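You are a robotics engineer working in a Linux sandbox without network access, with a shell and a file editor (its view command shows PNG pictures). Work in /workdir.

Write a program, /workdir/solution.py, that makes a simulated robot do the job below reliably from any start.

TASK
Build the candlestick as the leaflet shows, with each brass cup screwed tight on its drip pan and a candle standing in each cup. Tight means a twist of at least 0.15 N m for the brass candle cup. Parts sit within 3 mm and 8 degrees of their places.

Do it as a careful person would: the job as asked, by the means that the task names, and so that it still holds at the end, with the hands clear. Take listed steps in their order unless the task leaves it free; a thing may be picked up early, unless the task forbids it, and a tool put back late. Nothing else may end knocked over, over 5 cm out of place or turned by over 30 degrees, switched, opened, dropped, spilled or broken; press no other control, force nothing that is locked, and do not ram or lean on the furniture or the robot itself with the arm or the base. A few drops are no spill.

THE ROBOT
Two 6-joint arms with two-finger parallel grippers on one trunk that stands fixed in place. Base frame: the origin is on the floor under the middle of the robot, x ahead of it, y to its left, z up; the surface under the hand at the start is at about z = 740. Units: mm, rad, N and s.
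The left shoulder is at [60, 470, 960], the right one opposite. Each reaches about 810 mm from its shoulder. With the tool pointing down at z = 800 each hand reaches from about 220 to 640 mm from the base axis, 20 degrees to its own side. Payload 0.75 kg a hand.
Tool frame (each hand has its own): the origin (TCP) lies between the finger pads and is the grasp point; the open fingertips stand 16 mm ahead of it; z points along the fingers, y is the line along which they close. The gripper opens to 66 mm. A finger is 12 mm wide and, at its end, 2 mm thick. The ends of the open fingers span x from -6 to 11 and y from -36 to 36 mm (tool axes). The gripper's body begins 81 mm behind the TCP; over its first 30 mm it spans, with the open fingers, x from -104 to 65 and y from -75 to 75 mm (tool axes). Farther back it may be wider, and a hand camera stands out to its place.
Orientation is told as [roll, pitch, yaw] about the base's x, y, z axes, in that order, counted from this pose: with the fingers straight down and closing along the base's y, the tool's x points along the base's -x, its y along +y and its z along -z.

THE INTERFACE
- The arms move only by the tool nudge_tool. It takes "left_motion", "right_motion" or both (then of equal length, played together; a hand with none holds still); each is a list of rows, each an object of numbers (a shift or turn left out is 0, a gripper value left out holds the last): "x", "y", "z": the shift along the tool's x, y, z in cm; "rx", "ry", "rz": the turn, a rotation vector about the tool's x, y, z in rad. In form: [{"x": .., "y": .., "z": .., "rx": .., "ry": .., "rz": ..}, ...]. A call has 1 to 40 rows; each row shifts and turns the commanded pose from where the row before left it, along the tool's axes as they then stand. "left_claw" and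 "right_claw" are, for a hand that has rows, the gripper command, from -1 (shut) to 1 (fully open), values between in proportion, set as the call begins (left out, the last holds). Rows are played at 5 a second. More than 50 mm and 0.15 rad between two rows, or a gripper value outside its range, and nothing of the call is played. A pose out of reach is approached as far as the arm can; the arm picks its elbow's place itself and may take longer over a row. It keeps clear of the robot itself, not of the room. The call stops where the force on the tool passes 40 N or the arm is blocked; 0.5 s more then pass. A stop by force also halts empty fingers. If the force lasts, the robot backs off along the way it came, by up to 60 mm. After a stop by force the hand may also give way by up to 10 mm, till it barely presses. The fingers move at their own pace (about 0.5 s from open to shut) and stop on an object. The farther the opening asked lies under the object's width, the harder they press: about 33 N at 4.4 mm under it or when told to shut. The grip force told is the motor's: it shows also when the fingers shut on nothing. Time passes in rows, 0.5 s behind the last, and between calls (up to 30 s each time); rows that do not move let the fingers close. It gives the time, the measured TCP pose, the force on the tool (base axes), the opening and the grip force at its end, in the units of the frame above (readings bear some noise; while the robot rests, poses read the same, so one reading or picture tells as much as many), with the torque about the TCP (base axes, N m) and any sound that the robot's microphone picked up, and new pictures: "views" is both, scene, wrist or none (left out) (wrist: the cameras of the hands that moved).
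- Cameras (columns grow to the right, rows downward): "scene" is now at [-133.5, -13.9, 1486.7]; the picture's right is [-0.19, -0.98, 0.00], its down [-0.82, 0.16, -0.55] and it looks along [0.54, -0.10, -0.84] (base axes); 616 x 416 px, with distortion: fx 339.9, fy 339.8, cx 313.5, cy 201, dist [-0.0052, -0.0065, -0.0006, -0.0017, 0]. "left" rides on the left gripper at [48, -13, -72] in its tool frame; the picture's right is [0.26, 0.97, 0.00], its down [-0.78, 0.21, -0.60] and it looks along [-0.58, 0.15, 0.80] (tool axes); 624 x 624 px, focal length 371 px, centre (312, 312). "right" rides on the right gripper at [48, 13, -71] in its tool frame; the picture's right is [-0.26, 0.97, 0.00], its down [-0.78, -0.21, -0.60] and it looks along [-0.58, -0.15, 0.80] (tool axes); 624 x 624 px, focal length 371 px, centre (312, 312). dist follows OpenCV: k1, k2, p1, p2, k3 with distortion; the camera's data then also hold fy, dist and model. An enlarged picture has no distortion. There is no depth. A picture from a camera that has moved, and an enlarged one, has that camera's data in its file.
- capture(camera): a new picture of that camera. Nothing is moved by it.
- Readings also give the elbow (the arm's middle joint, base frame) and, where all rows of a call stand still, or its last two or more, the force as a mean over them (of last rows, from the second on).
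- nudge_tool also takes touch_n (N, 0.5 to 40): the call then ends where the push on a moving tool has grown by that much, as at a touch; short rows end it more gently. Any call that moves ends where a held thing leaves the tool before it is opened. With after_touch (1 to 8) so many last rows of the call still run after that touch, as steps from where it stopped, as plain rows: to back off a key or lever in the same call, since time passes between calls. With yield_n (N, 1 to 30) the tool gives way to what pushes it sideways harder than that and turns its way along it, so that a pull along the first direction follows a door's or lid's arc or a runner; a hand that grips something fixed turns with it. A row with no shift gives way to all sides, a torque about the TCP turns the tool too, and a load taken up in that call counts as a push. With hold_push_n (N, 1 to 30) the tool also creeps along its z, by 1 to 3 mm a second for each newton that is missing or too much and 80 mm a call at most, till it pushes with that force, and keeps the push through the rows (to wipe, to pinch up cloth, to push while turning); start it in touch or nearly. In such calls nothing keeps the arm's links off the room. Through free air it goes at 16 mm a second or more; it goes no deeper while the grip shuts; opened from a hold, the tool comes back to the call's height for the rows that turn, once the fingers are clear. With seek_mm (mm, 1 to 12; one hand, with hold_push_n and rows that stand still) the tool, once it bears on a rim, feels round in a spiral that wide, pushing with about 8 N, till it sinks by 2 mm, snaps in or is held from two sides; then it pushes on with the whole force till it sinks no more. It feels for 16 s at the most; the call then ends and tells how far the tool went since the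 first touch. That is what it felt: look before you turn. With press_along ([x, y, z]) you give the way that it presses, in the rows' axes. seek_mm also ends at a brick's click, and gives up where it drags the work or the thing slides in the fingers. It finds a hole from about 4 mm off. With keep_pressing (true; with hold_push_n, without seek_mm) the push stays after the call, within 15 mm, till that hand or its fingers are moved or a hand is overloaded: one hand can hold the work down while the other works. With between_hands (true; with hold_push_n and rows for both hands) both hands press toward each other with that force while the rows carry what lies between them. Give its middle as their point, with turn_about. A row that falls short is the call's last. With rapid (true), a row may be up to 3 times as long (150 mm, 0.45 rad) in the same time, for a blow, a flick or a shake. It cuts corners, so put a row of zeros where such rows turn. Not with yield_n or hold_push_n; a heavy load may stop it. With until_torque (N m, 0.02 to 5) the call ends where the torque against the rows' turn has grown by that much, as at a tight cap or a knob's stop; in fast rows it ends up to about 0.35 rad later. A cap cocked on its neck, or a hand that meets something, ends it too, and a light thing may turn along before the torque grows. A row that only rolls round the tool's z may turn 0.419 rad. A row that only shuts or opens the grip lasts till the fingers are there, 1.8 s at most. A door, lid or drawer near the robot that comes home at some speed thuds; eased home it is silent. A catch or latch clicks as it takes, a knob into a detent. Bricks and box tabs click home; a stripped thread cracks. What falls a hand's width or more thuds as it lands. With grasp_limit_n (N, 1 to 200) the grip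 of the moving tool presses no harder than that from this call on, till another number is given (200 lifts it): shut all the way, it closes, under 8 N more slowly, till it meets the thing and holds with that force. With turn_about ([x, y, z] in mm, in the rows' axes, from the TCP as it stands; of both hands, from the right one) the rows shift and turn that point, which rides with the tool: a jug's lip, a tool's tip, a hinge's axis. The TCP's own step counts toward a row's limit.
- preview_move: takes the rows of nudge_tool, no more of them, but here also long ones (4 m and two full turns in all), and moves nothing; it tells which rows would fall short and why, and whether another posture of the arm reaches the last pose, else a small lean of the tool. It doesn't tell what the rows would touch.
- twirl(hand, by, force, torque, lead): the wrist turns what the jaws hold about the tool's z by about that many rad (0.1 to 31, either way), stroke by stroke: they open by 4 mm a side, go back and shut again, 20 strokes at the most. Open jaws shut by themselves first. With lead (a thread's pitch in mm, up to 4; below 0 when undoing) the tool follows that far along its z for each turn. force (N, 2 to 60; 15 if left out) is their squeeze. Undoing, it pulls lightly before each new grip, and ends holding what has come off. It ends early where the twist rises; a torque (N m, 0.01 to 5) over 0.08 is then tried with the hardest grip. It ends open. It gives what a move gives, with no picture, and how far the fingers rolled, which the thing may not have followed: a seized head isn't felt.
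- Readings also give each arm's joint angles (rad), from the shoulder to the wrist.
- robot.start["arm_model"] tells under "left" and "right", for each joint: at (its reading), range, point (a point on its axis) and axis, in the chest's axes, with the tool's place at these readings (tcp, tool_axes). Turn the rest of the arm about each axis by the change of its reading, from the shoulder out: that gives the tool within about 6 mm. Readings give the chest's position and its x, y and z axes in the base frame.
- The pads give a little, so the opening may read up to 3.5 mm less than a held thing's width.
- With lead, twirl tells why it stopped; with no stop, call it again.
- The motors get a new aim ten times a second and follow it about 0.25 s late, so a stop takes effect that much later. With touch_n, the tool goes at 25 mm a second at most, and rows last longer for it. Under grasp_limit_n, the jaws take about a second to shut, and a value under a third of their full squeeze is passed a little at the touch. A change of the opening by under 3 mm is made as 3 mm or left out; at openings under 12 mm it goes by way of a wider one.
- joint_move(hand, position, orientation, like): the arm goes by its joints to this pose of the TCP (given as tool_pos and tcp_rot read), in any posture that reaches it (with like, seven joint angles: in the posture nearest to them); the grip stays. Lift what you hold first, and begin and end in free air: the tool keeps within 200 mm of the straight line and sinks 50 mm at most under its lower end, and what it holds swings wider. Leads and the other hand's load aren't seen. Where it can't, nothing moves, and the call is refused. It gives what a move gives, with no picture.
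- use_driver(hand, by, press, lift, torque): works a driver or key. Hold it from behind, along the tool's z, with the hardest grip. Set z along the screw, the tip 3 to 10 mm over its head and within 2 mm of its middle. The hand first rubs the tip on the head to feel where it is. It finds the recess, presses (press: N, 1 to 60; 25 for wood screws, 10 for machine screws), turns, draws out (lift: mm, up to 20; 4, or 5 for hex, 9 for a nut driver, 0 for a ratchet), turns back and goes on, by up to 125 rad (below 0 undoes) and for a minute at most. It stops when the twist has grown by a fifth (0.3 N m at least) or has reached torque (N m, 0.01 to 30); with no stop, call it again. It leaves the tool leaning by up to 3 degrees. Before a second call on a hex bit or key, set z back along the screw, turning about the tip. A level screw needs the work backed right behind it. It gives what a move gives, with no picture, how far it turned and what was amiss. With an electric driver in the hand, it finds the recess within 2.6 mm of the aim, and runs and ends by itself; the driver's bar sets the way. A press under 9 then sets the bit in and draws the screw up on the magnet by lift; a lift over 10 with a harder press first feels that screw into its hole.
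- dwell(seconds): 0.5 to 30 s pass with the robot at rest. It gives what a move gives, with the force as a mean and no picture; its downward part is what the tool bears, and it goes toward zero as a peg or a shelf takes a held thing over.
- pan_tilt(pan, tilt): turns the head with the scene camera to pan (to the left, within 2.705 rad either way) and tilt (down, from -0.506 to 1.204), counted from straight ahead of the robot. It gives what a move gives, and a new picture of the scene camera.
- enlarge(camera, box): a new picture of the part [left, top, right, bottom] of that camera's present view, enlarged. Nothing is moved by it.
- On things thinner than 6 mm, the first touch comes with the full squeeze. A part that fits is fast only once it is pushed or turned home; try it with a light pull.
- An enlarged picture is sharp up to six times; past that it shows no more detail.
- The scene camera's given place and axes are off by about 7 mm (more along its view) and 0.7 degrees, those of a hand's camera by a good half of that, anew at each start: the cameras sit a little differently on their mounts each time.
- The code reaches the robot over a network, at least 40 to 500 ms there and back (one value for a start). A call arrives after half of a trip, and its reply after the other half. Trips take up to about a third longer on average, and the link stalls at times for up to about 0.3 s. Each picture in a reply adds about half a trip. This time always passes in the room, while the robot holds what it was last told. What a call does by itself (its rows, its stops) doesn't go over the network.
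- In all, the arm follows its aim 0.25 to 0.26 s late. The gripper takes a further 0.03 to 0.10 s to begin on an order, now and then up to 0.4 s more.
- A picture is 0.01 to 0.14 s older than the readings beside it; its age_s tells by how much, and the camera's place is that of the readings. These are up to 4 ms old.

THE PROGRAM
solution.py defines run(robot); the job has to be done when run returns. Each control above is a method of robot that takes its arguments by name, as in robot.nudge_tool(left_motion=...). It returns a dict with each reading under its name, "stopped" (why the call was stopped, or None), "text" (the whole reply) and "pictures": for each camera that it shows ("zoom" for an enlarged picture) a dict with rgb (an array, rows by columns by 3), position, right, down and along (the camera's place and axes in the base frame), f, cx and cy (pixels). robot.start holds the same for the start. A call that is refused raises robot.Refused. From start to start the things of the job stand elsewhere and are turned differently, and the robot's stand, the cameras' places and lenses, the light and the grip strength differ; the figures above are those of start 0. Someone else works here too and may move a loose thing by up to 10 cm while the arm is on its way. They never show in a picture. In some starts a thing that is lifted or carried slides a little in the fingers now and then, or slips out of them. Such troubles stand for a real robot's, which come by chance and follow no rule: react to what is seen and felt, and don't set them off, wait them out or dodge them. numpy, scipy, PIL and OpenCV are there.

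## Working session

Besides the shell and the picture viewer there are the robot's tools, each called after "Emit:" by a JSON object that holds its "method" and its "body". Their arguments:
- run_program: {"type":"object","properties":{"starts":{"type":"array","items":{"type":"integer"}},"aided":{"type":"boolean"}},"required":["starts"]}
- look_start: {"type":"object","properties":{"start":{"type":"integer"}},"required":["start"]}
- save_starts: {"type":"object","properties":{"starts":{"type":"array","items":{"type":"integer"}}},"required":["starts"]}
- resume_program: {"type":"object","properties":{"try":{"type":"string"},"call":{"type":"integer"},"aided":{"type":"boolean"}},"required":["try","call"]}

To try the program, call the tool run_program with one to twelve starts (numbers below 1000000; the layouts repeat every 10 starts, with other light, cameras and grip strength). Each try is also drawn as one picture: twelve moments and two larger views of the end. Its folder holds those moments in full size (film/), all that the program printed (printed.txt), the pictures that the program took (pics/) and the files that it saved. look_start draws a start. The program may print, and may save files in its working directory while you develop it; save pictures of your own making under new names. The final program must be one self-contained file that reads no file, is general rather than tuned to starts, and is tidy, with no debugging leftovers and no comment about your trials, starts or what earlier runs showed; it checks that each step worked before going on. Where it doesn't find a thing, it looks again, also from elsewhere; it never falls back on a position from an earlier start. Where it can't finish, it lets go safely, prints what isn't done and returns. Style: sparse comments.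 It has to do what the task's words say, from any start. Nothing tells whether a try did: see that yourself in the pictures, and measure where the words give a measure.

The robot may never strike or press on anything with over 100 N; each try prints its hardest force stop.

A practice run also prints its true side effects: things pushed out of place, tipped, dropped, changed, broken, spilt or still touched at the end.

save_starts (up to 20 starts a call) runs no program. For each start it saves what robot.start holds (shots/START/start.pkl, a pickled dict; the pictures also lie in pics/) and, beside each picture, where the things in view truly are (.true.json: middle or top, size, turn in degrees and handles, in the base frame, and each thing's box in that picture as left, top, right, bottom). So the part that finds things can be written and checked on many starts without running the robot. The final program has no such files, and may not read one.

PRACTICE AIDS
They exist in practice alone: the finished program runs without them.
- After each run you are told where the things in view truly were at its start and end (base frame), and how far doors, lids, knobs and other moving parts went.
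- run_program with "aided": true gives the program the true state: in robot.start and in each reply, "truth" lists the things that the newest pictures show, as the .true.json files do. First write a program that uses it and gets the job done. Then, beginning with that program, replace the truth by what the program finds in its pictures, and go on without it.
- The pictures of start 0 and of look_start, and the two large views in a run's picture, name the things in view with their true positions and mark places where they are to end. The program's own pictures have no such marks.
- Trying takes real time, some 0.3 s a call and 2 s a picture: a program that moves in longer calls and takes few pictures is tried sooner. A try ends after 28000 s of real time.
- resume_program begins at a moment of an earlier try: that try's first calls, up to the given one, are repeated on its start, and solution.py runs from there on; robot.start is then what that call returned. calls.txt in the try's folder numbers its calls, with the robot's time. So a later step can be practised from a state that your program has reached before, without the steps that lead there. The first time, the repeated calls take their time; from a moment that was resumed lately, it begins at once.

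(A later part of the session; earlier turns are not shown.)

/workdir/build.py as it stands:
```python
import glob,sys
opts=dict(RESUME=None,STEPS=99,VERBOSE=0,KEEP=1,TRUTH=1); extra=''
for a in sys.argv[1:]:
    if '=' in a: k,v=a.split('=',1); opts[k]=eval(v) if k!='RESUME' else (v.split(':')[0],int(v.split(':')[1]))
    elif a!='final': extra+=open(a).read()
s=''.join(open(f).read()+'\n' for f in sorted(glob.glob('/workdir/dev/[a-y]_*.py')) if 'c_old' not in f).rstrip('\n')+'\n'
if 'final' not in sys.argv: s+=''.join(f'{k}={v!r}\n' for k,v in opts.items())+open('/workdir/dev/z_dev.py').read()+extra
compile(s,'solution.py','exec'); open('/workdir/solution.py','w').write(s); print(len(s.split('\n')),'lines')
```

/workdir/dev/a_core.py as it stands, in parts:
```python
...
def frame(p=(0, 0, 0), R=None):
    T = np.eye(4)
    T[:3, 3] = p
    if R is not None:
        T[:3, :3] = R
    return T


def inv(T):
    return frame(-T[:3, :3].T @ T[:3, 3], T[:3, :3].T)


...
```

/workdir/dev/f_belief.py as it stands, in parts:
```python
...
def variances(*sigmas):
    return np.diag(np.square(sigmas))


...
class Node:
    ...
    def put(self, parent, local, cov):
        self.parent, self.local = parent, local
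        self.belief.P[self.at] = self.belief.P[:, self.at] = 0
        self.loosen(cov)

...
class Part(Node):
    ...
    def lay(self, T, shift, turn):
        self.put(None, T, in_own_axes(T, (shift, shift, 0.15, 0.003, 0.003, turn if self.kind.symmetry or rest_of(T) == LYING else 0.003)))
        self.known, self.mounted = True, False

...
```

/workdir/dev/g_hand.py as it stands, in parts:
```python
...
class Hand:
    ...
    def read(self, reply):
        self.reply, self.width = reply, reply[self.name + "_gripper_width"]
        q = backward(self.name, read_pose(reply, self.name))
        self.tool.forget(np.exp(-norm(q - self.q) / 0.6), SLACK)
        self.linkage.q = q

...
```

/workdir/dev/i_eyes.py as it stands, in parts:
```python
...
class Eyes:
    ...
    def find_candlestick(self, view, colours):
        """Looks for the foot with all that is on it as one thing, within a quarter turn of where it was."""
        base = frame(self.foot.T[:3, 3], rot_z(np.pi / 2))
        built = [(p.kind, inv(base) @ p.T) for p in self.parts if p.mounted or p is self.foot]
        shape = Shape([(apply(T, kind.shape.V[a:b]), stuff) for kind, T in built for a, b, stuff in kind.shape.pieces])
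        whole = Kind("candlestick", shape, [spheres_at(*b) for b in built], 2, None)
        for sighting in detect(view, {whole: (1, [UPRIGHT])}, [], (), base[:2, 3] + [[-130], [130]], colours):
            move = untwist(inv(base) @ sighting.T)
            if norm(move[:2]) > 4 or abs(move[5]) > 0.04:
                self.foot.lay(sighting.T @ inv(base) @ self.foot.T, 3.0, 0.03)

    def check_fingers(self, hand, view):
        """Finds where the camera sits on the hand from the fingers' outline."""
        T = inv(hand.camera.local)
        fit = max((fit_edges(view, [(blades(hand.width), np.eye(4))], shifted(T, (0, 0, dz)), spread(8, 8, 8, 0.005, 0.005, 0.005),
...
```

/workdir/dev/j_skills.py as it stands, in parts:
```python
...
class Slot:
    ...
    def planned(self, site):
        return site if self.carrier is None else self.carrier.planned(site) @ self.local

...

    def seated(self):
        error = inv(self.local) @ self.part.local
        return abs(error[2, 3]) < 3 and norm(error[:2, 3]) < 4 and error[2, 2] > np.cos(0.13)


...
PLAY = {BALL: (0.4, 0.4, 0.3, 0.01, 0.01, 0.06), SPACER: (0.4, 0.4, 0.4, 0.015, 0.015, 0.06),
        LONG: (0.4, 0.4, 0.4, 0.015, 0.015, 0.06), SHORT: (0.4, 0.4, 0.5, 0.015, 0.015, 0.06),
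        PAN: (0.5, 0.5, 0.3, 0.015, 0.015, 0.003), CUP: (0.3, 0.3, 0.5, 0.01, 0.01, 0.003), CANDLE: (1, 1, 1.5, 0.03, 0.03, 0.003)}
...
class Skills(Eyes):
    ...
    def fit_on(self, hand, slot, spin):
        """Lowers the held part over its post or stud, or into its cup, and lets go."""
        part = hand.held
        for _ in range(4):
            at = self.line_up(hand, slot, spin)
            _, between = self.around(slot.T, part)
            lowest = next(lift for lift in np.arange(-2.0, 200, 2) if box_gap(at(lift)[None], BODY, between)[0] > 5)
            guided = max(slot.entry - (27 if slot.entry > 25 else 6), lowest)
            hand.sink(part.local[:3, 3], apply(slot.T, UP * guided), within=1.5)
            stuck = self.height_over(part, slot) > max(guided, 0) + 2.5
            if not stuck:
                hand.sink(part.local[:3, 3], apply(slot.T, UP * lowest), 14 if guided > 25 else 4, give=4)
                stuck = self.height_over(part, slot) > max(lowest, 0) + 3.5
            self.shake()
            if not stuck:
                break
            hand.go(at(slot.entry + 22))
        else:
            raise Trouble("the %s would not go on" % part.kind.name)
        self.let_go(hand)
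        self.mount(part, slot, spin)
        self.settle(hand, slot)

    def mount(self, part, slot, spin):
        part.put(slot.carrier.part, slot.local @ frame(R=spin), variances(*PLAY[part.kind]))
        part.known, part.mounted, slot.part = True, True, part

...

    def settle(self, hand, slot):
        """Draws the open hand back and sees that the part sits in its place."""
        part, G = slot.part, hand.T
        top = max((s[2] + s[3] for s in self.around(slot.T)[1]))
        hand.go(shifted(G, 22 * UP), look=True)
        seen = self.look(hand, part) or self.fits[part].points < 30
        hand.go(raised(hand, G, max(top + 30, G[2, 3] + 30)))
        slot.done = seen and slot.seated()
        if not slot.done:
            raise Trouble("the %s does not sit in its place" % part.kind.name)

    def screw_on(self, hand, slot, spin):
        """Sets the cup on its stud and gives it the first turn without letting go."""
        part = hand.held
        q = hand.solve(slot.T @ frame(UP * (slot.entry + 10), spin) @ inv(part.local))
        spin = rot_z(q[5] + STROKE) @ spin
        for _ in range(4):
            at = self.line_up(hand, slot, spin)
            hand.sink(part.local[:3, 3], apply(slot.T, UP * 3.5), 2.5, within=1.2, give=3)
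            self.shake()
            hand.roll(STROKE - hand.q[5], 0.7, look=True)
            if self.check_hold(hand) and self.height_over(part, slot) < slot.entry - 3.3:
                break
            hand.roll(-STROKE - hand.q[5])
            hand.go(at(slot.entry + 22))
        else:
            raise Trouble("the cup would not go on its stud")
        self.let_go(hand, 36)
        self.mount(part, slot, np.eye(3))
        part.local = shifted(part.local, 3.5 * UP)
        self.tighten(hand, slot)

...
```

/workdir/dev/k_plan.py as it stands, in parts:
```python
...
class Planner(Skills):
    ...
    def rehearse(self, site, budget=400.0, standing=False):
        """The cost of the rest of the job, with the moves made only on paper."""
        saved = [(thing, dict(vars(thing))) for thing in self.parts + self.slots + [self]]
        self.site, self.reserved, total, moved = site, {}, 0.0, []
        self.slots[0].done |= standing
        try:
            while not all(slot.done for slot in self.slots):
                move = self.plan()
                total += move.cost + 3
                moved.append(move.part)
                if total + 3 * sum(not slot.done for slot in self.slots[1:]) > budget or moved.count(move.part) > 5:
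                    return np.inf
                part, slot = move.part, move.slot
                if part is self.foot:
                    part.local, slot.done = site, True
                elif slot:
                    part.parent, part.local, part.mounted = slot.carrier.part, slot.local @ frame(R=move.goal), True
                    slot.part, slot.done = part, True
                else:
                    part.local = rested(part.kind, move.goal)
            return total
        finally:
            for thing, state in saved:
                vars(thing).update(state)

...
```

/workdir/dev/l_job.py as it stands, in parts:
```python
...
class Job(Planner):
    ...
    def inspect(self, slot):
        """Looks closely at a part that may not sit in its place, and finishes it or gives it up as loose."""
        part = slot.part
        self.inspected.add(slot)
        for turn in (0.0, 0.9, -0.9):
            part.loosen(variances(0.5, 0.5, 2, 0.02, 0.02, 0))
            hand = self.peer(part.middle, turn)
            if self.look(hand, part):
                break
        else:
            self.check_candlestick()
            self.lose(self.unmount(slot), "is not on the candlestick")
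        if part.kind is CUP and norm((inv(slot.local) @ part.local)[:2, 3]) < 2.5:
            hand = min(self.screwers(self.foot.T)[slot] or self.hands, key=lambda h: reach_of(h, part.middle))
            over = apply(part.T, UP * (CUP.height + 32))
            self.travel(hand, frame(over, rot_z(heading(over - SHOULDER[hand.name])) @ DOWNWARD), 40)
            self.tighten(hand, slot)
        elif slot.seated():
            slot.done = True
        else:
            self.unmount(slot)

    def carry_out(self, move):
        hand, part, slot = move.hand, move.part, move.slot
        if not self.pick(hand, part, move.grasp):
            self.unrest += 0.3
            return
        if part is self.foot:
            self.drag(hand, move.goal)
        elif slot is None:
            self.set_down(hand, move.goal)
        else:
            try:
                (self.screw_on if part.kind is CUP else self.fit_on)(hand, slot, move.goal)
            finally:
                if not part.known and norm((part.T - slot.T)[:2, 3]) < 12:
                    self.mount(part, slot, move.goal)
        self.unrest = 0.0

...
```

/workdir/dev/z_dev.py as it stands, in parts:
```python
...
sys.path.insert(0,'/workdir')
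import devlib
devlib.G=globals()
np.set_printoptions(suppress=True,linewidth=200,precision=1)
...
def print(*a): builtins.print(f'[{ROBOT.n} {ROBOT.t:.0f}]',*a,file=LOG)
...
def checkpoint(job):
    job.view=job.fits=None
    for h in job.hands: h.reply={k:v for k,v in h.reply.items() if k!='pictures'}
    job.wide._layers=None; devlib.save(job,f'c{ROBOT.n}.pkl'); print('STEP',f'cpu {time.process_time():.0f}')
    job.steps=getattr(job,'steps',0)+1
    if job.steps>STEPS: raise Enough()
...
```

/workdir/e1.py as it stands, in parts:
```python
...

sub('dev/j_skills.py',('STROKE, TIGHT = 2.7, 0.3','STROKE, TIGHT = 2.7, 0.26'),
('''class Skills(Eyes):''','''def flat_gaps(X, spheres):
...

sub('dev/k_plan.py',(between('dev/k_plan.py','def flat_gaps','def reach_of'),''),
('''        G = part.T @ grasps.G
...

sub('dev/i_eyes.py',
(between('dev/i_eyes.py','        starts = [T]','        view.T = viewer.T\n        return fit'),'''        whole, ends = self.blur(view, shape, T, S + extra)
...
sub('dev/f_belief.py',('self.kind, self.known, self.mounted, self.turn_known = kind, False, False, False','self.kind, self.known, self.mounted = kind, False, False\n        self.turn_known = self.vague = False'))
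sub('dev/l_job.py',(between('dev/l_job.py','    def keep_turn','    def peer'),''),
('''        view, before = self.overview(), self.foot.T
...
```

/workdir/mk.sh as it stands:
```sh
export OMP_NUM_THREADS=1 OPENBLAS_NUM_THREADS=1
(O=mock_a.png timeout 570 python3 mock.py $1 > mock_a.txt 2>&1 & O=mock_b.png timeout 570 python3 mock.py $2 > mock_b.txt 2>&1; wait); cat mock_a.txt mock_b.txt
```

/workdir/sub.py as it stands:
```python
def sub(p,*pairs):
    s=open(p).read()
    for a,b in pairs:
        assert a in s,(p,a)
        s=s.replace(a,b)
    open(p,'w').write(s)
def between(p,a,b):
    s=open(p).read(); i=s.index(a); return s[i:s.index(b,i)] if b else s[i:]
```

View /workdir/m.png

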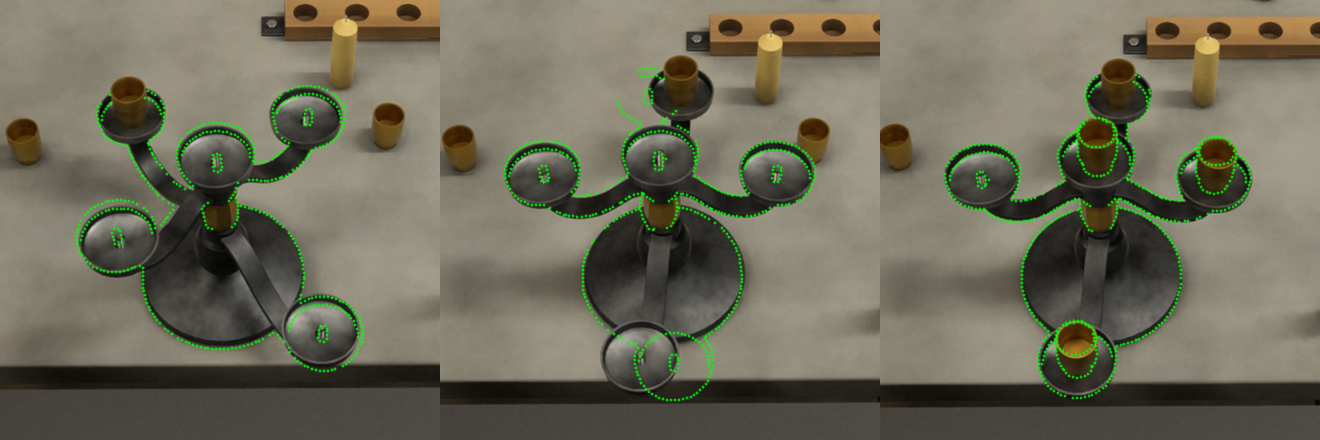

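```bash
cd /workdir; cat > e2.py <<'EOF'
exec(open('sub.py').read())
sub('dev/i_eyes.py',
('''        built = [(p.kind, inv(base) @ p.T) for p in self.parts if p.mounted or p is self.foot]
''','''        built = [(slot.kind, inv(base) @ slot.planned(self.foot.T)) for slot in self.slots if slot.part]
'''),
('''                self.foot.lay(sighting.T @ inv(base) @ self.foot.T, 3.0, 0.03)
''','''                self.foot.lay(sighting.T @ inv(base) @ self.foot.T, 3.0, 0.03)
                for slot in self.slots[1:5]:
                    if slot.done:
                        slot.mount(slot.part)
'''))
sub('dev/j_skills.py',
(between('dev/j_skills.py','    def mount(self, part, slot, spin):','    def settle('),''),
('''    def seated(self):
''','''    def mount(self, part):
        part.put(self.carrier.part, self.local, variances(*PLAY[part.kind]))
        part.known, part.mounted, self.part = True, True, part

    def unmount(self):
        part, self.part, self.done = self.part, None, False
        part.put(None, part.T, np.zeros((6, 6)))
        part.mounted = False
        return part

    def seated(self):
'''),
('self.mount(part, slot, spin)','slot.mount(part)'),('self.mount(part, slot, np.eye(3))','slot.mount(part)'))
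sub('dev/l_job.py',('self.mount(part, slot, move.goal)','slot.mount(part)'),('self.unmount(slot)','slot.unmount()'))
sub('dev/k_plan.py',('slot.local @ frame(R=move.goal), True','slot.local, True'))
sub('dev/z_dev.py',("print('STEP',f'cpu {time.process_time():.0f}')","print('STEP',f'cpu {time.process_time():.0f} wall {time.time()-T0:.0f} rss {resource.getrusage(0).ru_maxrss//1024}')"),("import devlib\n","import devlib, resource\nT0=time.time()\n"))
EOF
python3 e2.py; grep -n "mount(" mock.py reh.py gv.py; df -h /workdir | tail -1; du -sh runs; tail -2 runs/021_start6/printed.txt; grep STEP runs/021_start6/log.txt | tail -1; ls -la --time-style=full-iso runs/021_start6/c16.pkl runs/021_start6/c1084.pkl; cat mock.py | head -80
```

```text
/dev/vda        252G  5.3G   76G   7% /
3.1G	runs
calls 1090 cpu 106 undone 7
[1084 1928] STEP cpu 106
-rw-r--r-- 1 agent agent 4423338 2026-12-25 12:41:58.032711427 +0000 runs/021_start6/c1084.pkl
-rw-r--r-- 1 agent agent 4421131 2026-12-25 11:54:17.554541425 +0000 runs/021_start6/c16.pkl
exec(open('/workdir/load.py').read())
import time, traceback, os
class R: pass
def follow(self,path,pace=1.0,opening=None,look=False,free=True):
    self.robot.t+=len(self.timed(path,pace))*0.2+1.1; self.linkage.q=np.array(path[-1])
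    self.robot.worst=min(self.robot.worst,leeway(np.array(path)).min())
    if opening is not None: self.width=opening
Hand.follow=follow
def grip(self,opening,look=False):
    self.width=opening or self.robot.want; self.robot.t+=1.5; return self.width
Hand.grip=grip
def step(self,dq,look=False): self.linkage.q=self.q+dq; self.robot.t+=1.3
Hand.step=step
def sink(self,point,target,*a,**k): self.linkage.q=self.solve(shifted(self.T,target-apply(self.T,point))); self.robot.t+=4; return True
Hand.sink=sink
def topview(job,text=''):
    img=np.full((330,570,3),255,np.uint8); P=lambda s:(int((620-s[1])/2),int((830-s[0])/2))
    for s in job.ground.spheres: cv2.circle(img,P(s),int(s[3]/2),(200,)*3 if s[3]<20 else (255,200,200),-1)
    if job.site is not None:
        for s in job.planned_spheres(job.site,CANDLE): cv2.circle(img,P(s),int(s[3]/2),(200,255,200),-1)
    for p in job.parts:
        if p.known:
            for s in p.spheres: cv2.circle(img,P(s),max(1,int(s[3]/2)),{LEAFLET:(255,200,200),RACK:(90,140,190),CANDLE:(0,200,255),CUP:(0,90,200) if rest_of(p.T) else (200,0,200),SPACER:(0,140,140)}.get(p.kind,(60,60,60)),-1)
    cv2.putText(img,text,(3,15),0,.5,(0,0,0)); return img
class Mock(Job):
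    def look(self,hand,*s):
        f=R(); f.believed=True; f.points=99; self.fits={p:f for p in self.parts}; return True
    def look_for(self,hand,part): return True
    def check_candlestick(self): pass
    def pick(self,hand,part,grasp):
        self.robot.want=grasp.width; G=part.T@grasp.G; self.note=f"{hand.name[0]}:{part.kind.name[:3]}{'~' if rest_of(part.T) else ''}{'!' if grasp.opening<grasp.width+13 else ''}({np.degrees(np.arccos(np.clip(-G[2,2],-1,1))):.0f}"
        o=overload(hand,G,grasp); self.note+=f'S{o:.0f}' if o else ''
        return super().pick(hand,part,grasp)
    def rehearse(self,*a,**k):
        t=time.process_time(); c=super().rehearse(*a,**k); self.reh.append(f"{c:.0f}/{time.process_time()-t:.0f}s"); return c
    def let_go(self,hand,opening=None):
        self.log.append(self.note+f">{np.degrees(np.arccos(np.clip(-hand.T[2,2],-1,1))):.0f})"); return super().let_go(hand,opening)
    def screw_on(self,hand,slot,spin): self.robot.t+=90; self.fit_on(hand,slot,spin)
    def settle(self,*a): self.log[-1]+='*'; super().settle(*a)
    def search(self): raise Trouble('search')
    def survey(self): pass
def make(s,shift=None):
    r=R(); r.start=pickle.load(open(f'/workdir/shots/{s}/start.pkl','rb')); r.t=0; r.worst=9
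    job=Mock(r); job.log=[]; job.reh=[]
    d=pickle.load(open(f'/workdir/runs/006_start{s}/survey.pkl','rb')); v=View.stitched(d['tiles'][1:],1100)
    det=pickle.load(open(f'/workdir/det/det{s}.pkl','rb')); tf=[t for t in d['truth'] if 'foot' in t['name']][0]['centre']
    off=(np.array(tf)-[T for n,T in det if n=='foot'][0][:3,3])*(1,1,0)+(0 if shift is None else shift); v.T=shifted(v.T,off)
    job.scene=Node(job.belief,None,v.T,np.eye(6))
    for n,T in det: next(p for p in job.parts if p.kind.name==n and not p.known).lay(shifted(T,off),1,.01)
    job.wide=View.of(d['tiles'][0]); job.belief.P[job.scene.at,job.scene.at]=np.eye(6)*1e-8; job.map_ground(v,Colours(v))
    for h in job.hands: h.linkage.q=h.solve(job.parking(h)); job.parked.add(h.name)
    return job
if __name__=='__main__':
    ims=[]
    for a in sys.argv[1:]:
        s=int(a); rng=np.random.default_rng(s); job=make(s%10,None if s<10 else rng.normal(0,10,3)*(1,1,0)); t0=time.time(); mid=None
        if s>=10:
            for h in job.hands: h.linkage.bias=rng.normal(0,1,9)*[.018,.004,.006,.05,.025,.045,4,4,2]
        try:
            job.choose_site(); first=topview(job,a)
            for i in range(70):
                if not job.step(): break
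                if mid is None and job.slots[0].done: mid=topview(job)
            res='OK' if i<69 else 'LOOP'
        except Trouble as e: res='FAIL '+str(e); first=first if job.site is not None else topview(job,a)
        print(s,res,len(job.log),'site',job.site[:2,3].round() if job.site is not None else None,f'cpu {time.time()-t0:.0f} sim {job.robot.t:.0f} lee {job.robot.worst:.2f}',' '.join(job.reh),flush=True)
        if os.environ.get('V') or res!='OK': print('   ',' '.join(job.log))
        ims.append(np.hstack([first,topview(job) if mid is None else mid,topview(job)]))
    cv2.imwrite(os.environ.get('O','m.png'),np.vstack(ims[:5]))
```

```bash
cd /workdir; ./mk.sh "0 1" "5 8" && python3 build.py STEPS=200
```

```text
0 OK 28 site [330. -50.] cpu 70 sim 1526 lee 0.02 167/3s 171/3s 156/3s inf/2s inf/2s inf/3s inf/2s inf/2s inf/2s 165/3s inf/2s inf/2s inf/2s inf/2s inf/2s inf/2s inf/2s inf/1s inf/2s inf/2s inf/2s inf/2s inf/2s inf/2s 76/1s
1 OK 31 site [360.  50.] cpu 45 sim 1607 lee 0.02 inf/3s 202/3s inf/3s inf/3s inf/4s inf/3s 205/3s 198/3s 201/3s 203/3s 79/2s
5 OK 33 site [330. -50.] cpu 123 sim 1734 lee 0.03 206/3s 202/4s 192/3s inf/3s inf/3s inf/3s inf/4s inf/3s inf/4s inf/2s inf/3s inf/13s inf/5s inf/4s inf/10s inf/3s inf/2s inf/3s inf/3s inf/3s inf/3s inf/10s 85/2s
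8 OK 32 site [360. -25.] cpu 42 sim 1650 lee 0.02 231/4s 215/4s inf/3s inf/4s 218/4s 220/4s 223/3s 78/1s
2462 lines
```

Emit:
{"method": "run_program", "body": {"starts": [10,11,12,13,14,15,16,17,18,19], "aided": true}}

```text
start 10: the program ran to its end; ended at 1896 s after 944 calls; force stops 0; side effects: none; picture: runs/027_start10/film.png
truly, at the start (base frame, mm): candlestick foot middle [556.0, -27.0, 819.0], turned -9.0 degrees; iron ball middle [675.0, -402.0, 760.0], turned 21.0 degrees; long candle arm middle [310.0, -45.0, 769.0], turned -90.0 degrees; brass spacer middle [622.0, -161.0, 757.0], turned -176.0 degrees; short candle arm middle [377.0, 124.0, 767.0], turned 175.0 degrees; drip pan middle [345.0, 299.0, 745.0], turned 69.0 degrees; beeswax candle middle [377.0, -75.0, 779.0], turned -37.0 degrees; drip pan middle [626.0, 253.0, 745.0], turned -19.0 degrees; beeswax candle middle [344.0, -312.0, 779.0], turned 104.0 degrees; drip pan middle [529.0, 264.0, 745.0], turned 25.0 degrees; beeswax candle middle [526.0, -342.0, 779.0], turned -162.0 degrees; drip pan middle [387.0, 200.0, 745.0], turned 64.0 degrees; beeswax candle middle [481.0, -221.0, 779.0], turned -45.0 degrees; drip pan middle [534.0, 181.0, 745.0], turned -3.0 degrees; beeswax candle middle [517.0, -134.0, 779.0], turned -18.0 degrees; brass candle cup middle [404.0, 29.0, 753.0], turned -19.0 degrees
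truly, at the end (base frame, mm): candlestick foot middle [318.0, -43.0, 819.0], turned 3.0 degrees; iron ball middle [318.0, -43.0, 782.0], turned -174.0 degrees; long candle arm middle [317.0, -43.0, 800.0], turned -88.0 degrees; brass spacer middle [317.0, -43.0, 835.0], turned -88.0 degrees; short candle arm middle [318.0, -43.0, 856.0], turned 178.0 degrees; drip pan middle [318.0, -43.0, 889.0], turned 8.0 degrees; beeswax candle middle [321.0, -160.0, 873.0], turned -9.0 degrees; drip pan middle [236.0, -40.0, 869.0], turned -30.0 degrees; beeswax candle middle [314.0, 75.0, 873.0], turned -75.0 degrees; drip pan middle [400.0, -46.0, 869.0], turned 173.0 degrees; beeswax candle middle [235.0, -39.0, 921.0], turned 14.0 degrees; drip pan middle [321.0, -162.0, 821.0], turned 37.0 degrees; beeswax candle middle [400.0, -46.0, 921.0], turned 72.0 degrees; drip pan middle [313.0, 74.0, 821.0], turned 119.0 degrees; beeswax candle middle [317.0, -42.0, 941.0], turned -125.0 degrees; brass candle cup middle [314.0, 75.0, 836.0], turned 164.0 degrees
calls 944 cpu 134 undone 0

start 11: the program ran to its end; ended at 2397 s after 1299 calls; force stops 0; side effects: none; picture: runs/027_start11/film.png
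truly, at the start (base frame, mm): candlestick foot middle [536.0, 153.0, 819.0], turned -73.0 degrees; iron ball middle [517.0, -20.0, 760.0], turned -104.0 degrees; long candle arm middle [378.0, 114.0, 769.0], turned 67.0 degrees; brass spacer middle [383.0, -95.0, 757.0], turned -159.0 degrees; short candle arm middle [726.0, 365.0, 767.0], turned 28.0 degrees; drip pan middle [350.0, 441.0, 745.0], turned -80.0 degrees; beeswax candle middle [529.0, -264.0, 779.0], turned -38.0 degrees; drip pan middle [315.0, 334.0, 745.0], turned -96.0 degrees; beeswax candle middle [319.0, -43.0, 779.0], turned -9.0 degrees; drip pan middle [471.0, 309.0, 745.0], turned 38.0 degrees; beeswax candle middle [431.0, -118.0, 779.0], turned 130.0 degrees; drip pan middle [556.0, 311.0, 745.0], turned -179.0 degrees; beeswax candle middle [480.0, -201.0, 779.0], turned 49.0 degrees; drip pan middle [663.0, 510.0, 745.0], turned -159.0 degrees; beeswax candle middle [469.0, -243.0, 779.0], turned 13.0 degrees; brass candle cup middle [286.0, -160.0, 753.0], turned 62.0 degrees
truly, at the end (base frame, mm): candlestick foot middle [318.0, -4.0, 819.0], turned -33.0 degrees; iron ball middle [318.0, -5.0, 782.0], turned -34.0 degrees; long candle arm middle [319.0, -4.0, 800.0], turned 58.0 degrees; brass spacer middle [319.0, -5.0, 835.0], turned -34.0 degrees; short candle arm middle [319.0, -5.0, 856.0], turned -34.0 degrees; drip pan middle [319.0, -5.0, 889.0], turned -158.0 degrees; beeswax candle middle [257.0, -104.0, 873.0], turned 35.0 degrees; drip pan middle [257.0, -105.0, 821.0], turned 138.0 degrees; beeswax candle middle [250.0, 41.0, 921.0], turned 151.0 degrees; drip pan middle [386.0, -50.0, 869.0], turned 91.0 degrees; beeswax candle middle [381.0, 96.0, 873.0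], turned 12.0 degrees; drip pan middle [381.0, 96.0, 821.0], turned -106.0 degrees; beeswax candle middle [319.0, -5.0, 941.0], turned 29.0 degrees; drip pan middle [250.0, 40.0, 869.0], turned 124.0 degrees; beeswax candle middle [387.0, -50.0, 921.0], turned -96.0 degrees; brass candle cup middle [256.0, -105.0, 836.0], turned 71.0 degrees
calls 1299 cpu 146 undone 0

start 12: the program ran to its end; ended at 2133 s after 1018 calls; force stops 0; side effects: none; picture: runs/027_start12/film.png
truly, at the start (base frame, mm): candlestick foot middle [489.0, 87.0, 819.0], turned -93.0 degrees; iron ball middle [459.0, -17.0, 760.0], turned 1.0 degrees; long candle arm middle [328.0, -79.0, 769.0], turned -103.0 degrees; brass spacer middle [529.0, -233.0, 757.0], turned 167.0 degrees; short candle arm middle [690.0, 440.0, 767.0], turned 49.0 degrees; drip pan middle [339.0, 240.0, 745.0], turned 174.0 degrees; beeswax candle middle [644.0, -240.0, 779.0], turned 122.0 degrees; drip pan middle [413.0, 327.0, 745.0], turned -3.0 degrees; beeswax candle middle [597.0, 74.0, 779.0], turned 114.0 degrees; drip pan middle [325.0, 326.0, 745.0], turned 4.0 degrees; beeswax candle middle [601.0, 23.0, 779.0], turned -144.0 degrees; drip pan middle [375.0, 128.0, 745.0], turned -178.0 degrees; beeswax candle middle [509.0, -70.0, 779.0], turned -98.0 degrees; drip pan middle [555.0, 253.0, 745.0], turned -71.0 degrees; beeswax candle middle [484.0, -284.0, 779.0], turned -148.0 degrees; brass candle cup middle [522.0, -149.0, 753.0], turned -126.0 degrees
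truly, at the end (base frame, mm): candlestick foot middle [338.0, -6.0, 819.0], turned -61.0 degrees; iron ball middle [339.0, -7.0, 782.0], turned 28.0 degrees; long candle arm middle [338.0, -7.0, 800.0], turned 29.0 degrees; brass spacer middle [339.0, -7.0, 835.0], turned 118.0 degrees; short candle arm middle [339.0, -6.0, 856.0], turned -64.0 degrees; drip pan middle [304.0, 67.0, 869.0], turned 19.0 degrees; beeswax candle middle [338.0, -6.0, 941.0], turned -139.0 degrees; drip pan middle [375.0, -81.0, 869.0], turned 98.0 degrees; beeswax candle middle [235.0, -64.0, 873.0], turned 142.0 degrees; drip pan middle [338.0, -6.0, 889.0], turned 11.0 degrees; beeswax candle middle [374.0, -81.0, 921.0], turned -178.0 degrees; drip pan middle [442.0, 50.0, 821.0], turned 30.0 degrees; beeswax candle middle [303.0, 67.0, 921.0], turned -148.0 degrees; drip pan middle [235.0, -64.0, 821.0], turned 93.0 degrees; beeswax candle middle [442.0, 51.0, 873.0], turned 180.0 degrees; brass candle cup middle [303.0, 68.0, 884.0], turned 1.0 degrees
calls 1018 cpu 145 undone 0

start 13: the program ran to its end; ended at 475 s after 200 calls; force stops 0; side effects: light knop is still touched; picture: runs/027_start13/film.png
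truly, at the start (base frame, mm): candlestick foot middle [556.0, -15.0, 819.0], turned -78.0 degrees; iron ball middle [733.0, -261.0, 760.0], turned -75.0 degrees; long candle arm middle [374.0, -46.0, 769.0], turned -120.0 degrees; brass spacer middle [706.0, -192.0, 757.0], turned -45.0 degrees; short candle arm middle [671.0, 298.0, 767.0], turned -63.0 degrees; drip pan middle [439.0, 322.0, 745.0], turned 0.0 degrees; beeswax candle middle [515.0, -213.0, 779.0], turned 179.0 degrees; drip pan middle [563.0, 179.0, 745.0], turned -101.0 degrees; beeswax candle middle [395.0, -310.0, 779.0], turned -133.0 degrees; drip pan middle [366.0, 149.0, 745.0], turned 158.0 degrees; beeswax candle middle [696.0, -86.0, 779.0], turned -50.0 degrees; drip pan middle [471.0, 135.0, 745.0], turned -168.0 degrees; beeswax candle middle [480.0, -372.0, 779.0], turned -12.0 degrees; drip pan middle [552.0, 310.0, 745.0], turned -112.0 degrees; beeswax candle middle [567.0, -325.0, 779.0], turned -45.0 degrees; brass candle cup middle [454.0, -264.0, 753.0], turned -176.0 degrees
truly, at the end (base frame, mm): candlestick foot middle [367.0, -49.0, 819.0], turned -110.0 degrees; iron ball middle [690.0, -328.0, 781.0], turned -87.0 degrees; long candle arm middle [443.0, 73.0, 769.0], turned 0.0 degrees; brass spacer middle [706.0, -192.0, 757.0], turned -45.0 degrees; short candle arm middle [671.0, 298.0, 767.0], turned -63.0 degrees; drip pan middle [439.0, 322.0, 745.0], turned 0.0 degrees; beeswax candle middle [515.0, -213.0, 779.0], turned 179.0 degrees; drip pan middle [563.0, 179.0, 745.0], turned -101.0 degrees; beeswax candle middle [395.0, -310.0, 779.0], turned -133.0 degrees; drip pan middle [366.0, 149.0, 745.0], turned 158.0 degrees; beeswax candle middle [696.0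, -86.0, 779.0], turned -50.0 degrees; drip pan middle [471.0, 135.0, 745.0], turned -168.0 degrees; beeswax candle middle [480.0, -372.0, 779.0], turned -12.0 degrees; drip pan middle [552.0, 310.0, 745.0], turned -112.0 degrees; beeswax candle middle [567.0, -325.0, 779.0], turned -45.0 degrees; brass candle cup middle [442.0, -173.0, 757.0], turned 52.0 degrees
calls 200 cpu 92 undone 19

start 14: the program ran to its end; ended at 2225 s after 1204 calls; force stops 0; side effects: none; picture: runs/027_start14/film.png
truly, at the start (base frame, mm): candlestick foot middle [487.0, -15.0, 819.0], turned -88.0 degrees; iron ball middle [376.0, -31.0, 760.0], turned 141.0 degrees; long candle arm middle [307.0, -26.0, 769.0], turned -88.0 degrees; brass spacer middle [467.0, -115.0, 757.0], turned 50.0 degrees; short candle arm middle [628.0, 161.0, 767.0], turned 72.0 degrees; drip pan middle [608.0, 334.0, 745.0], turned 48.0 degrees; beeswax candle middle [501.0, 83.0, 779.0], turned -56.0 degrees; drip pan middle [537.0, 190.0, 745.0], turned -22.0 degrees; beeswax candle middle [714.0, -303.0, 779.0], turned 37.0 degrees; drip pan middle [512.0, 287.0, 745.0], turned -112.0 degrees; beeswax candle middle [600.0, -63.0, 779.0], turned 20.0 degrees; drip pan middle [289.0, 168.0, 745.0], turned -140.0 degrees; beeswax candle middle [390.0, -296.0, 779.0], turned 152.0 degrees; drip pan middle [381.0, 299.0, 745.0], turned -38.0 degrees; beeswax candle middle [287.0, -277.0, 779.0], turned -40.0 degrees; brass candle cup middle [373.0, 117.0, 753.0], turned -45.0 degrees
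truly, at the end (base frame, mm): candlestick foot middle [315.0, -26.0, 819.0], turned -119.0 degrees; iron ball middle [315.0, -27.0, 782.0], turned 61.0 degrees; long candle arm middle [315.0, -27.0, 800.0], turned -120.0 degrees; brass spacer middle [315.0, -26.0, 835.0], turned 59.0 degrees; short candle arm middle [315.0, -26.0, 856.0], turned -34.0 degrees; drip pan middle [383.0, -72.0, 869.0], turned 60.0 degrees; beeswax candle middle [255.0, -129.0, 873.0], turned -14.0 degrees; drip pan middle [247.0, 20.0, 869.0], turned 108.0 degrees; beeswax candle middle [315.0, -26.0, 941.0], turned -11.0 degrees; drip pan middle [374.0, 76.0, 821.0], turned 53.0 degrees; beeswax candle middle [247.0, 20.0, 921.0], turned -104.0 degrees; drip pan middle [255.0, -129.0, 821.0], turned -52.0 degrees; beeswax candle middle [373.0, 76.0, 873.0], turned 107.0 degrees; drip pan middle [314.0, -26.0, 889.0], turned -148.0 degrees; beeswax candle middle [383.0, -72.0, 921.0], turned 105.0 degrees; brass candle cup middle [374.0, 75.0, 836.0], turned 25.0 degrees
calls 1204 cpu 153 undone 0

start 15: the program ran to its end; ended at 2326 s after 944 calls; force stops 0; side effects: none; picture: runs/027_start15/film.png
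truly, at the start (base frame, mm): candlestick foot middle [571.0, 80.0, 819.0], turned -103.0 degrees; iron ball middle [509.0, -205.0, 760.0], turned 97.0 degrees; long candle arm middle [305.0, 47.0, 769.0], turned 93.0 degrees; brass spacer middle [691.0, -145.0, 757.0], turned 103.0 degrees; short candle arm middle [611.0, 401.0, 767.0], turned 105.0 degrees; drip pan middle [508.0, 395.0, 745.0], turned 28.0 degrees; beeswax candle middle [453.0, 0.0, 779.0], turned 68.0 degrees; drip pan middle [305.0, 238.0, 745.0], turned 166.0 degrees; beeswax candle middle [367.0, 78.0, 779.0], turned -141.0 degrees; drip pan middle [613.0, 221.0, 745.0], turned -58.0 degrees; beeswax candle middle [469.0, -58.0, 779.0], turned -73.0 degrees; drip pan middle [513.0, 260.0, 745.0], turned 162.0 degrees; beeswax candle middle [535.0, -27.0, 779.0], turned 71.0 degrees; drip pan middle [395.0, 241.0, 745.0], turned 123.0 degrees; beeswax candle middle [428.0, -250.0, 779.0], turned 94.0 degrees; brass candle cup middle [305.0, -269.0, 753.0], turned 89.0 degrees
truly, at the end (base frame, mm): candlestick foot middle [315.0, 7.0, 819.0], turned -146.0 degrees; iron ball middle [315.0, 7.0, 782.0], turned 31.0 degrees; long candle arm middle [315.0, 7.0, 800.0], turned 119.0 degrees; brass spacer middle [315.0, 7.0, 835.0], turned -148.0 degrees; short candle arm middle [315.0, 7.0, 856.0], turned -146.0 degrees; drip pan middle [382.0, 52.0, 869.0], turned -103.0 degrees; beeswax candle middle [247.0, -39.0, 921.0], turned -37.0 degrees; drip pan middle [258.0, 110.0, 821.0], turned 106.0 degrees; beeswax candle middle [372.0, -96.0, 873.0], turned 114.0 degrees; drip pan middle [314.0, 7.0, 889.0], turned 141.0 degrees; beeswax candle middle [315.0, 6.0, 941.0], turned 126.0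 degrees; drip pan middle [373.0, -97.0, 821.0], turned 25.0 degrees; beeswax candle middle [383.0, 53.0, 921.0], turned 91.0 degrees; drip pan middle [247.0, -38.0, 869.0], turned -143.0 degrees; beeswax candle middle [258.0, 110.0, 873.0], turned 17.0 degrees; brass candle cup middle [383.0, 52.0, 884.0], turned -136.0 degrees
calls 944 cpu 201 undone 0

start 16: the program ran to its end; ended at 1739 s after 912 calls; force stops 0; side effects: none; picture: runs/027_start16/film.png
truly, at the start (base frame, mm): candlestick foot middle [513.0, 58.0, 819.0], turned -8.0 degrees; iron ball middle [389.0, -83.0, 760.0], turned -83.0 degrees; long candle arm middle [344.0, 152.0, 769.0], turned -89.0 degrees; brass spacer middle [284.0, -216.0, 757.0], turned -99.0 degrees; short candle arm middle [569.0, 194.0, 767.0], turned -161.0 degrees; drip pan middle [556.0, 456.0, 745.0], turned -173.0 degrees; beeswax candle middle [421.0, 253.0, 779.0], turned -108.0 degrees; drip pan middle [557.0, 329.0, 745.0], turned 64.0 degrees; beeswax candle middle [517.0, -75.0, 779.0], turned -142.0 degrees; drip pan middle [292.0, 337.0, 745.0], turned -94.0 degrees; beeswax candle middle [653.0, -142.0, 779.0], turned -84.0 degrees; drip pan middle [650.0, 330.0, 745.0], turned -106.0 degrees; beeswax candle middle [713.0, -192.0, 779.0], turned 12.0 degrees; drip pan middle [459.0, 333.0, 745.0], turned -131.0 degrees; beeswax candle middle [293.0, -166.0, 779.0], turned -11.0 degrees; brass candle cup middle [398.0, 101.0, 753.0], turned 169.0 degrees
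truly, at the end (base frame, mm): candlestick foot middle [331.0, 23.0, 819.0], turned 8.0 degrees; long candle arm middle [330.0, 23.0, 800.0], turned 96.0 degrees; short candle arm middle [331.0, 23.0, 856.0], turned 4.0 degrees; drip pan middle [344.0, -94.0, 821.0], turned 29.0 degrees; beeswax candle middle [343.0, -94.0, 873.0], turned -12.0 degrees; drip pan middle [317.0, 140.0, 821.0], turned -17.0 degrees; beeswax candle middle [318.0, 141.0, 873.0], turned -166.0 degrees; drip pan middle [249.0, 16.0, 869.0], turned -179.0 degrees; beeswax candle middle [249.0, 17.0, 921.0], turned -80.0 degrees; drip pan middle [331.0, 23.0, 889.0], turned -50.0 degrees; beeswax candle middle [330.0, 24.0, 941.0], turned 61.0 degrees; drip pan middle [412.0, 30.0, 869.0], turned 138.0 degrees; beeswax candle middle [413.0, 30.0, 921.0], turned -38.0 degrees; brass candle cup middle [331.0, 23.0, 904.0], turned 139.0 degrees; brass candle cup middle [317.0, 141.0, 836.0], turned -116.0 degrees; brass candle cup middle [412.0, 30.0, 884.0], turned 3.0 degrees
calls 912 cpu 130 undone 0

start 17: the program ran to its end; ended at 2185 s after 1083 calls; force stops 0; side effects: none; picture: runs/027_start17/film.png
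truly, at the start (base frame, mm): candlestick foot middle [549.0, 200.0, 819.0], turned 4.0 degrees; iron ball middle [514.0, -133.0, 760.0], turned 132.0 degrees; long candle arm middle [309.0, 81.0, 769.0], turned -90.0 degrees; brass spacer middle [444.0, -131.0, 757.0], turned 49.0 degrees; short candle arm middle [762.0, 381.0, 767.0], turned -31.0 degrees; drip pan middle [258.0, 475.0, 745.0], turned -65.0 degrees; beeswax candle middle [504.0, 54.0, 779.0], turned -68.0 degrees; drip pan middle [382.0, 340.0, 745.0], turned 176.0 degrees; beeswax candle middle [462.0, -190.0, 779.0], turned 175.0 degrees; drip pan middle [427.0, 243.0, 745.0], turned 69.0 degrees; beeswax candle middle [423.0, -30.0, 779.0], turned -16.0 degrees; drip pan middle [409.0, 149.0, 745.0], turned -166.0 degrees; beeswax candle middle [629.0, 65.0, 779.0], turned -11.0 degrees; drip pan middle [575.0, 318.0, 745.0], turned -112.0 degrees; beeswax candle middle [573.0, 83.0, 779.0], turned -117.0 degrees; brass candle cup middle [469.0, -21.0, 753.0], turned 0.0 degrees
truly, at the end (base frame, mm): candlestick foot middle [324.0, -2.0, 819.0], turned -26.0 degrees; iron ball middle [324.0, -2.0, 782.0], turned 64.0 degrees; long candle arm middle [323.0, -2.0, 800.0], turned -121.0 degrees; brass spacer middle [324.0, -2.0, 835.0], turned 152.0 degrees; short candle arm middle [323.0, -3.0, 856.0], turned -27.0 degrees; drip pan middle [323.0, -3.0, 889.0], turned 91.0 degrees; beeswax candle middle [263.0, -104.0, 873.0], turned 134.0 degrees; drip pan middle [397.0, -40.0, 869.0], turned 83.0 degrees; beeswax candle middle [250.0, 35.0, 921.0], turned -166.0 degrees; drip pan middle [264.0, -104.0, 821.0], turned -180.0 degrees; beeswax candle middle [384.0, 99.0, 873.0], turned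 132.0 degrees; drip pan middle [383.0, 100.0, 821.0], turned -167.0 degrees; beeswax candle middle [324.0, -3.0, 941.0], turned -110.0 degrees; drip pan middle [250.0, 34.0, 869.0], turned 101.0 degrees; beeswax candle middle [396.0, -39.0, 921.0], turned -130.0 degrees; brass candle cup middle [384.0, 99.0, 836.0], turned -104.0 degrees
calls 1083 cpu 151 undone 0

start 18: the program ran to its end; ended at 2276 s after 1149 calls; force stops 0; side effects: none; picture: runs/027_start18/film.png
truly, at the start (base frame, mm): candlestick foot middle [487.0, -87.0, 819.0], turned -90.0 degrees; iron ball middle [664.0, -411.0, 760.0], turned 66.0 degrees; long candle arm middle [297.0, -78.0, 769.0], turned -88.0 degrees; brass spacer middle [318.0, -453.0, 757.0], turned 73.0 degrees; short candle arm middle [600.0, 87.0, 767.0], turned 68.0 degrees; drip pan middle [406.0, 156.0, 745.0], turned 59.0 degrees; beeswax candle middle [294.0, -340.0, 779.0], turned -58.0 degrees; drip pan middle [305.0, 164.0, 745.0], turned 26.0 degrees; beeswax candle middle [617.0, -88.0, 779.0], turned 167.0 degrees; drip pan middle [413.0, 242.0, 745.0], turned -92.0 degrees; beeswax candle middle [404.0, -248.0, 779.0], turned -34.0 degrees; drip pan middle [410.0, 29.0, 745.0], turned -18.0 degrees; beeswax candle middle [440.0, -205.0, 779.0], turned -86.0 degrees; drip pan middle [489.0, 173.0, 745.0], turned 76.0 degrees; beeswax candle middle [444.0, -321.0, 779.0], turned -99.0 degrees; brass candle cup middle [363.0, -136.0, 753.0], turned 75.0 degrees
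truly, at the end (base frame, mm): candlestick foot middle [314.0, -49.0, 819.0], turned -124.0 degrees; iron ball middle [314.0, -49.0, 782.0], turned 56.0 degrees; long candle arm middle [314.0, -49.0, 800.0], turned -127.0 degrees; brass spacer middle [314.0, -49.0, 835.0], turned -34.0 degrees; short candle arm middle [314.0, -48.0, 856.0], turned -34.0 degrees; drip pan middle [385.0, 44.0, 821.0], turned -113.0 degrees; beeswax candle middle [243.0, -142.0, 873.0], turned 144.0 degrees; drip pan middle [242.0, -143.0, 821.0], turned 138.0 degrees; beeswax candle middle [314.0, -49.0, 941.0], turned -64.0 degrees; drip pan middle [314.0, -48.0, 889.0], turned 173.0 degrees; beeswax candle middle [247.0, -2.0, 921.0], turned -113.0 degrees; drip pan middle [382.0, -94.0, 869.0], turned -142.0 degrees; beeswax candle middle [381.0, -95.0, 921.0], turned 118.0 degrees; drip pan middle [247.0, -3.0, 869.0], turned -63.0 degrees; beeswax candle middle [386.0, 45.0, 873.0], turned -136.0 degrees; brass candle cup middle [386.0, 45.0, 836.0], turned -10.0 degrees
calls 1149 cpu 145 undone 0

start 19: the program ran to its end; ended at 2309 s after 1259 calls; force stops 0; side effects: none; picture: runs/027_start19/film.png
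truly, at the start (base frame, mm): candlestick foot middle [481.0, -106.0, 819.0], turned -93.0 degrees; iron ball middle [606.0, -159.0, 760.0], turned 160.0 degrees; long candle arm middle [269.0, -146.0, 769.0], turned -90.0 degrees; brass spacer middle [469.0, -278.0, 757.0], turned 170.0 degrees; short candle arm middle [690.0, 244.0, 767.0], turned -106.0 degrees; drip pan middle [413.0, 43.0, 745.0], turned 8.0 degrees; beeswax candle middle [631.0, 25.0, 779.0], turned -37.0 degrees; drip pan middle [308.0, 240.0, 745.0], turned 17.0 degrees; beeswax candle middle [283.0, -451.0, 779.0], turned -32.0 degrees; drip pan middle [536.0, 11.0, 745.0], turned -94.0 degrees; beeswax candle middle [672.0, -472.0, 779.0], turned -22.0 degrees; drip pan middle [471.0, 190.0, 745.0], turned 69.0 degrees; beeswax candle middle [655.0, -343.0, 779.0], turned 175.0 degrees; drip pan middle [570.0, 164.0, 745.0], turned 13.0 degrees; beeswax candle middle [516.0, -359.0, 779.0], turned 78.0 degrees; brass candle cup middle [348.0, -104.0, 753.0], turned -71.0 degrees
truly, at the end (base frame, mm): candlestick foot middle [353.0, -4.0, 819.0], turned -124.0 degrees; iron ball middle [353.0, -5.0, 782.0], turned -125.0 degrees; long candle arm middle [353.0, -5.0, 800.0], turned 142.0 degrees; brass spacer middle [353.0, -5.0, 835.0], turned 147.0 degrees; short candle arm middle [353.0, -5.0, 856.0], turned -126.0 degrees; drip pan middle [306.0, -72.0, 869.0], turned 110.0 degrees; beeswax candle middle [305.0, -71.0, 921.0], turned -15.0 degrees; drip pan middle [402.0, 62.0, 869.0], turned -154.0 degrees; beeswax candle middle [260.0, 67.0, 873.0], turned 170.0 degrees; drip pan middle [353.0, -5.0, 889.0], turned -144.0 degrees; beeswax candle middle [401.0, 61.0, 921.0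], turned 18.0 degrees; drip pan middle [260.0, 66.0, 821.0], turned 102.0 degrees; beeswax candle middle [354.0, -4.0, 941.0], turned -130.0 degrees; drip pan middle [446.0, -77.0, 821.0], turned -83.0 degrees; beeswax candle middle [447.0, -77.0, 873.0], turned -124.0 degrees; brass candle cup middle [402.0, 61.0, 884.0], turned -30.0 degrees
calls 1259 cpu 107 undone 0
```

```bash
cd /workdir; cp -r dev dev_bak4; for s in 10 11 12 13 14 15 16 17 18 19; do echo "== $s $(grep STEP runs/027_start$s/log.txt | tail -1)"; grep -E "Trying|Stopping|While|Not done|built|TEXT|Trace|INSPECT" runs/027_start$s/log.txt | cut -c1-200 | grep -v "stops so far" | head -20; done
```

```text
== 10 [937 1890] STEP cpu 130 wall 3799 rss 178
[364 725] Trying again: a move is beyond the left hand's reach.
[775 1609] Trying again: a move is beyond the right hand's reach.
[944 1895] The candlestick is built.
== 11 [1292 2392] STEP cpu 141 wall 4473 rss 248
[128 313] Trying again: the cup is not where it was.
[276 580] Trying again: the candlestick is not where it was.
[306 623] Trying again: the candlestick is not where it was.
[331 660] Trying again: the candlestick is not where it was.
[372 722] Trying again: the candlestick is not where it was.
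[396 761] Trying again: the candlestick is not where it was.
[651 1160]   TEXT nudge_tool stopped in row 4 (left hand): the held thing left the tool; the commanded pose is now the measured one
[651 1160] Trying again: the left hand was stopped: stopped in row 4 (left hand): the held thing left the tool; the commanded pose is now the measured one.
[652 1161] Trying again: the pan slipped out of the fingers.
[819 1473]   TEXT nudge_tool heard: thud | stopped in row 6 (right hand): the held thing left the tool; the commanded pose is now the measured one
[819 1473] Trying again: the right hand was stopped: stopped in row 6 (right hand): the held thing left the tool; the commanded pose is now the measured one.
[820 1474] Trying again: the cup slipped out of the fingers.
[1100 2086] Trying again: a move is beyond the right hand's reach.
[1299 2396] The candlestick is built.
== 12 [1011 2127] STEP cpu 140 wall 4342 rss 249
[1018 2131] The candlestick is built.
== 13 [196 470] STEP cpu 92 wall 947 rss 249
[188 454] Trying again: the candlestick is not where it was.
[190 462] Trying again: a move is beyond the right hand's reach.
[191 463] Trying again: a move is beyond the right hand's reach.
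[192 465] Trying again: a move is beyond the right hand's reach.
[193 466] Trying again: a move is beyond the right hand's reach.
[194 467] Trying again: a move is beyond the right hand's reach.
[195 468] Trying again: a move is beyond the right hand's reach.
[196 470] Trying again: a move is beyond the right hand's reach.
[197 471] Trying again: a move is beyond the right hand's reach.
[197 471] Stopping: a move is beyond the right hand's reach
[198 472] While clearing the hands: a move is beyond the right hand's reach.
[199 474] While clearing the hands: a move is beyond the right hand's reach.
[200 475] While clearing the hands: a move is beyond the right hand's reach.
[200 475] Not done: ball, long arm, spacer, short arm, pan, pan, pan, pan, pan, cup, cup, cup, cup, cup, candle, candle, candle, candle, candle.
== 14 [1197 2218] STEP cpu 148 wall 4475 rss 178
[219 492] Trying again: the fingers did not shut on the foot.
[935 1805] Trying again: the candle would not go on.
[1021 1937] Trying again: the candle would not go on.
[1204 2224] The candlestick is built.
== 15 [937 2313] STEP cpu 196 wall 4352 rss 250
[253 660]   TEXT nudge_tool stopped in row 4 (left hand): the held thing left the tool; the commanded pose is now the measured one
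[253 660] Trying again: the left hand was stopped: stopped in row 4 (left hand): the held thing left the tool; the commanded pose is now the measured one.
[254 662] Trying again: the long arm slipped out of the fingers.
[487 1167]   TEXT nudge_tool stopped in row 4 (left hand): the held thing left the tool; the commanded pose is now the measured one
[487 1167] Trying again: the left hand was stopped: stopped in row 4 (left hand): the held thing left the tool; the commanded pose is now the measured one.
[488 1168] Trying again: the pan slipped out of the fingers.
[944 2321] The candlestick is built.
== 16 [905 1735] STEP cpu 128 wall 3628 rss 247
[362 684]   TEXT nudge_tool stopped in row 4 (left hand): the held thing left the tool; the commanded pose is now the measured one
[362 684] Trying again: the left hand was stopped: stopped in row 4 (left hand): the held thing left the tool; the commanded pose is now the measured one.
[363 686] Trying again: the pan slipped out of the fingers.
[912 1738] The candlestick is built.
== 17 [1076 2179] STEP cpu 147 wall 4119 rss 240
[237 541]   TEXT nudge_tool stopped in row 4 (right hand): the held thing left the tool; the commanded pose is now the measured one
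[237 541] Trying again: the right hand was stopped: stopped in row 4 (right hand): the held thing left the tool; the commanded pose is now the measured one.
[238 543] Trying again: the ball slipped out of the fingers.
[532 1048] Trying again: the pan would not go on.
[1083 2183] The candlestick is built.
== 18 [1142 2271] STEP cpu 140 wall 4359 rss 277
[131 328]   TEXT nudge_tool stopped in row 4 (right hand): the held thing left the tool; the commanded pose is now the measured one
[131 328] Trying again: the right hand was stopped: stopped in row 4 (right hand): the held thing left the tool; the commanded pose is now the measured one.
[132 329] Trying again: the cup slipped out of the fingers.
[431 876] Trying again: the short arm is not seen in the fingers.
[954 1956] Trying again: a move is beyond the right hand's reach.
[1011 2044] Trying again: the candle does not sit in its place.
[1011 2044] INSPECT candle [387.4  41.9 837.1]
[1149 2275] The candlestick is built.
== 19 [1252 2301] STEP cpu 102 wall 4437 rss 199
[59 170]   TEXT nudge_tool stopped in row 1 (right hand): the held thing left the tool; the commanded pose is now the measured one
[59 170] Trying again: the right hand was stopped: stopped in row 1 (right hand): the held thing left the tool; the commanded pose is now the measured one.
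[60 171] Trying again: the cup slipped out of the fingers.
[198 435] Trying again: the candlestick is not where it was.
[226 476] Trying again: the candlestick is not where it was.
[272 543] Trying again: the candlestick is not where it was.
[300 586] Trying again: the candlestick is not where it was.
[329 632] Trying again: the candlestick is not where it was.
[518 907] Trying again: the spacer would not go on.
[619 1054] Trying again: the spacer would not go on.
[1259 2307] The candlestick is built.
```

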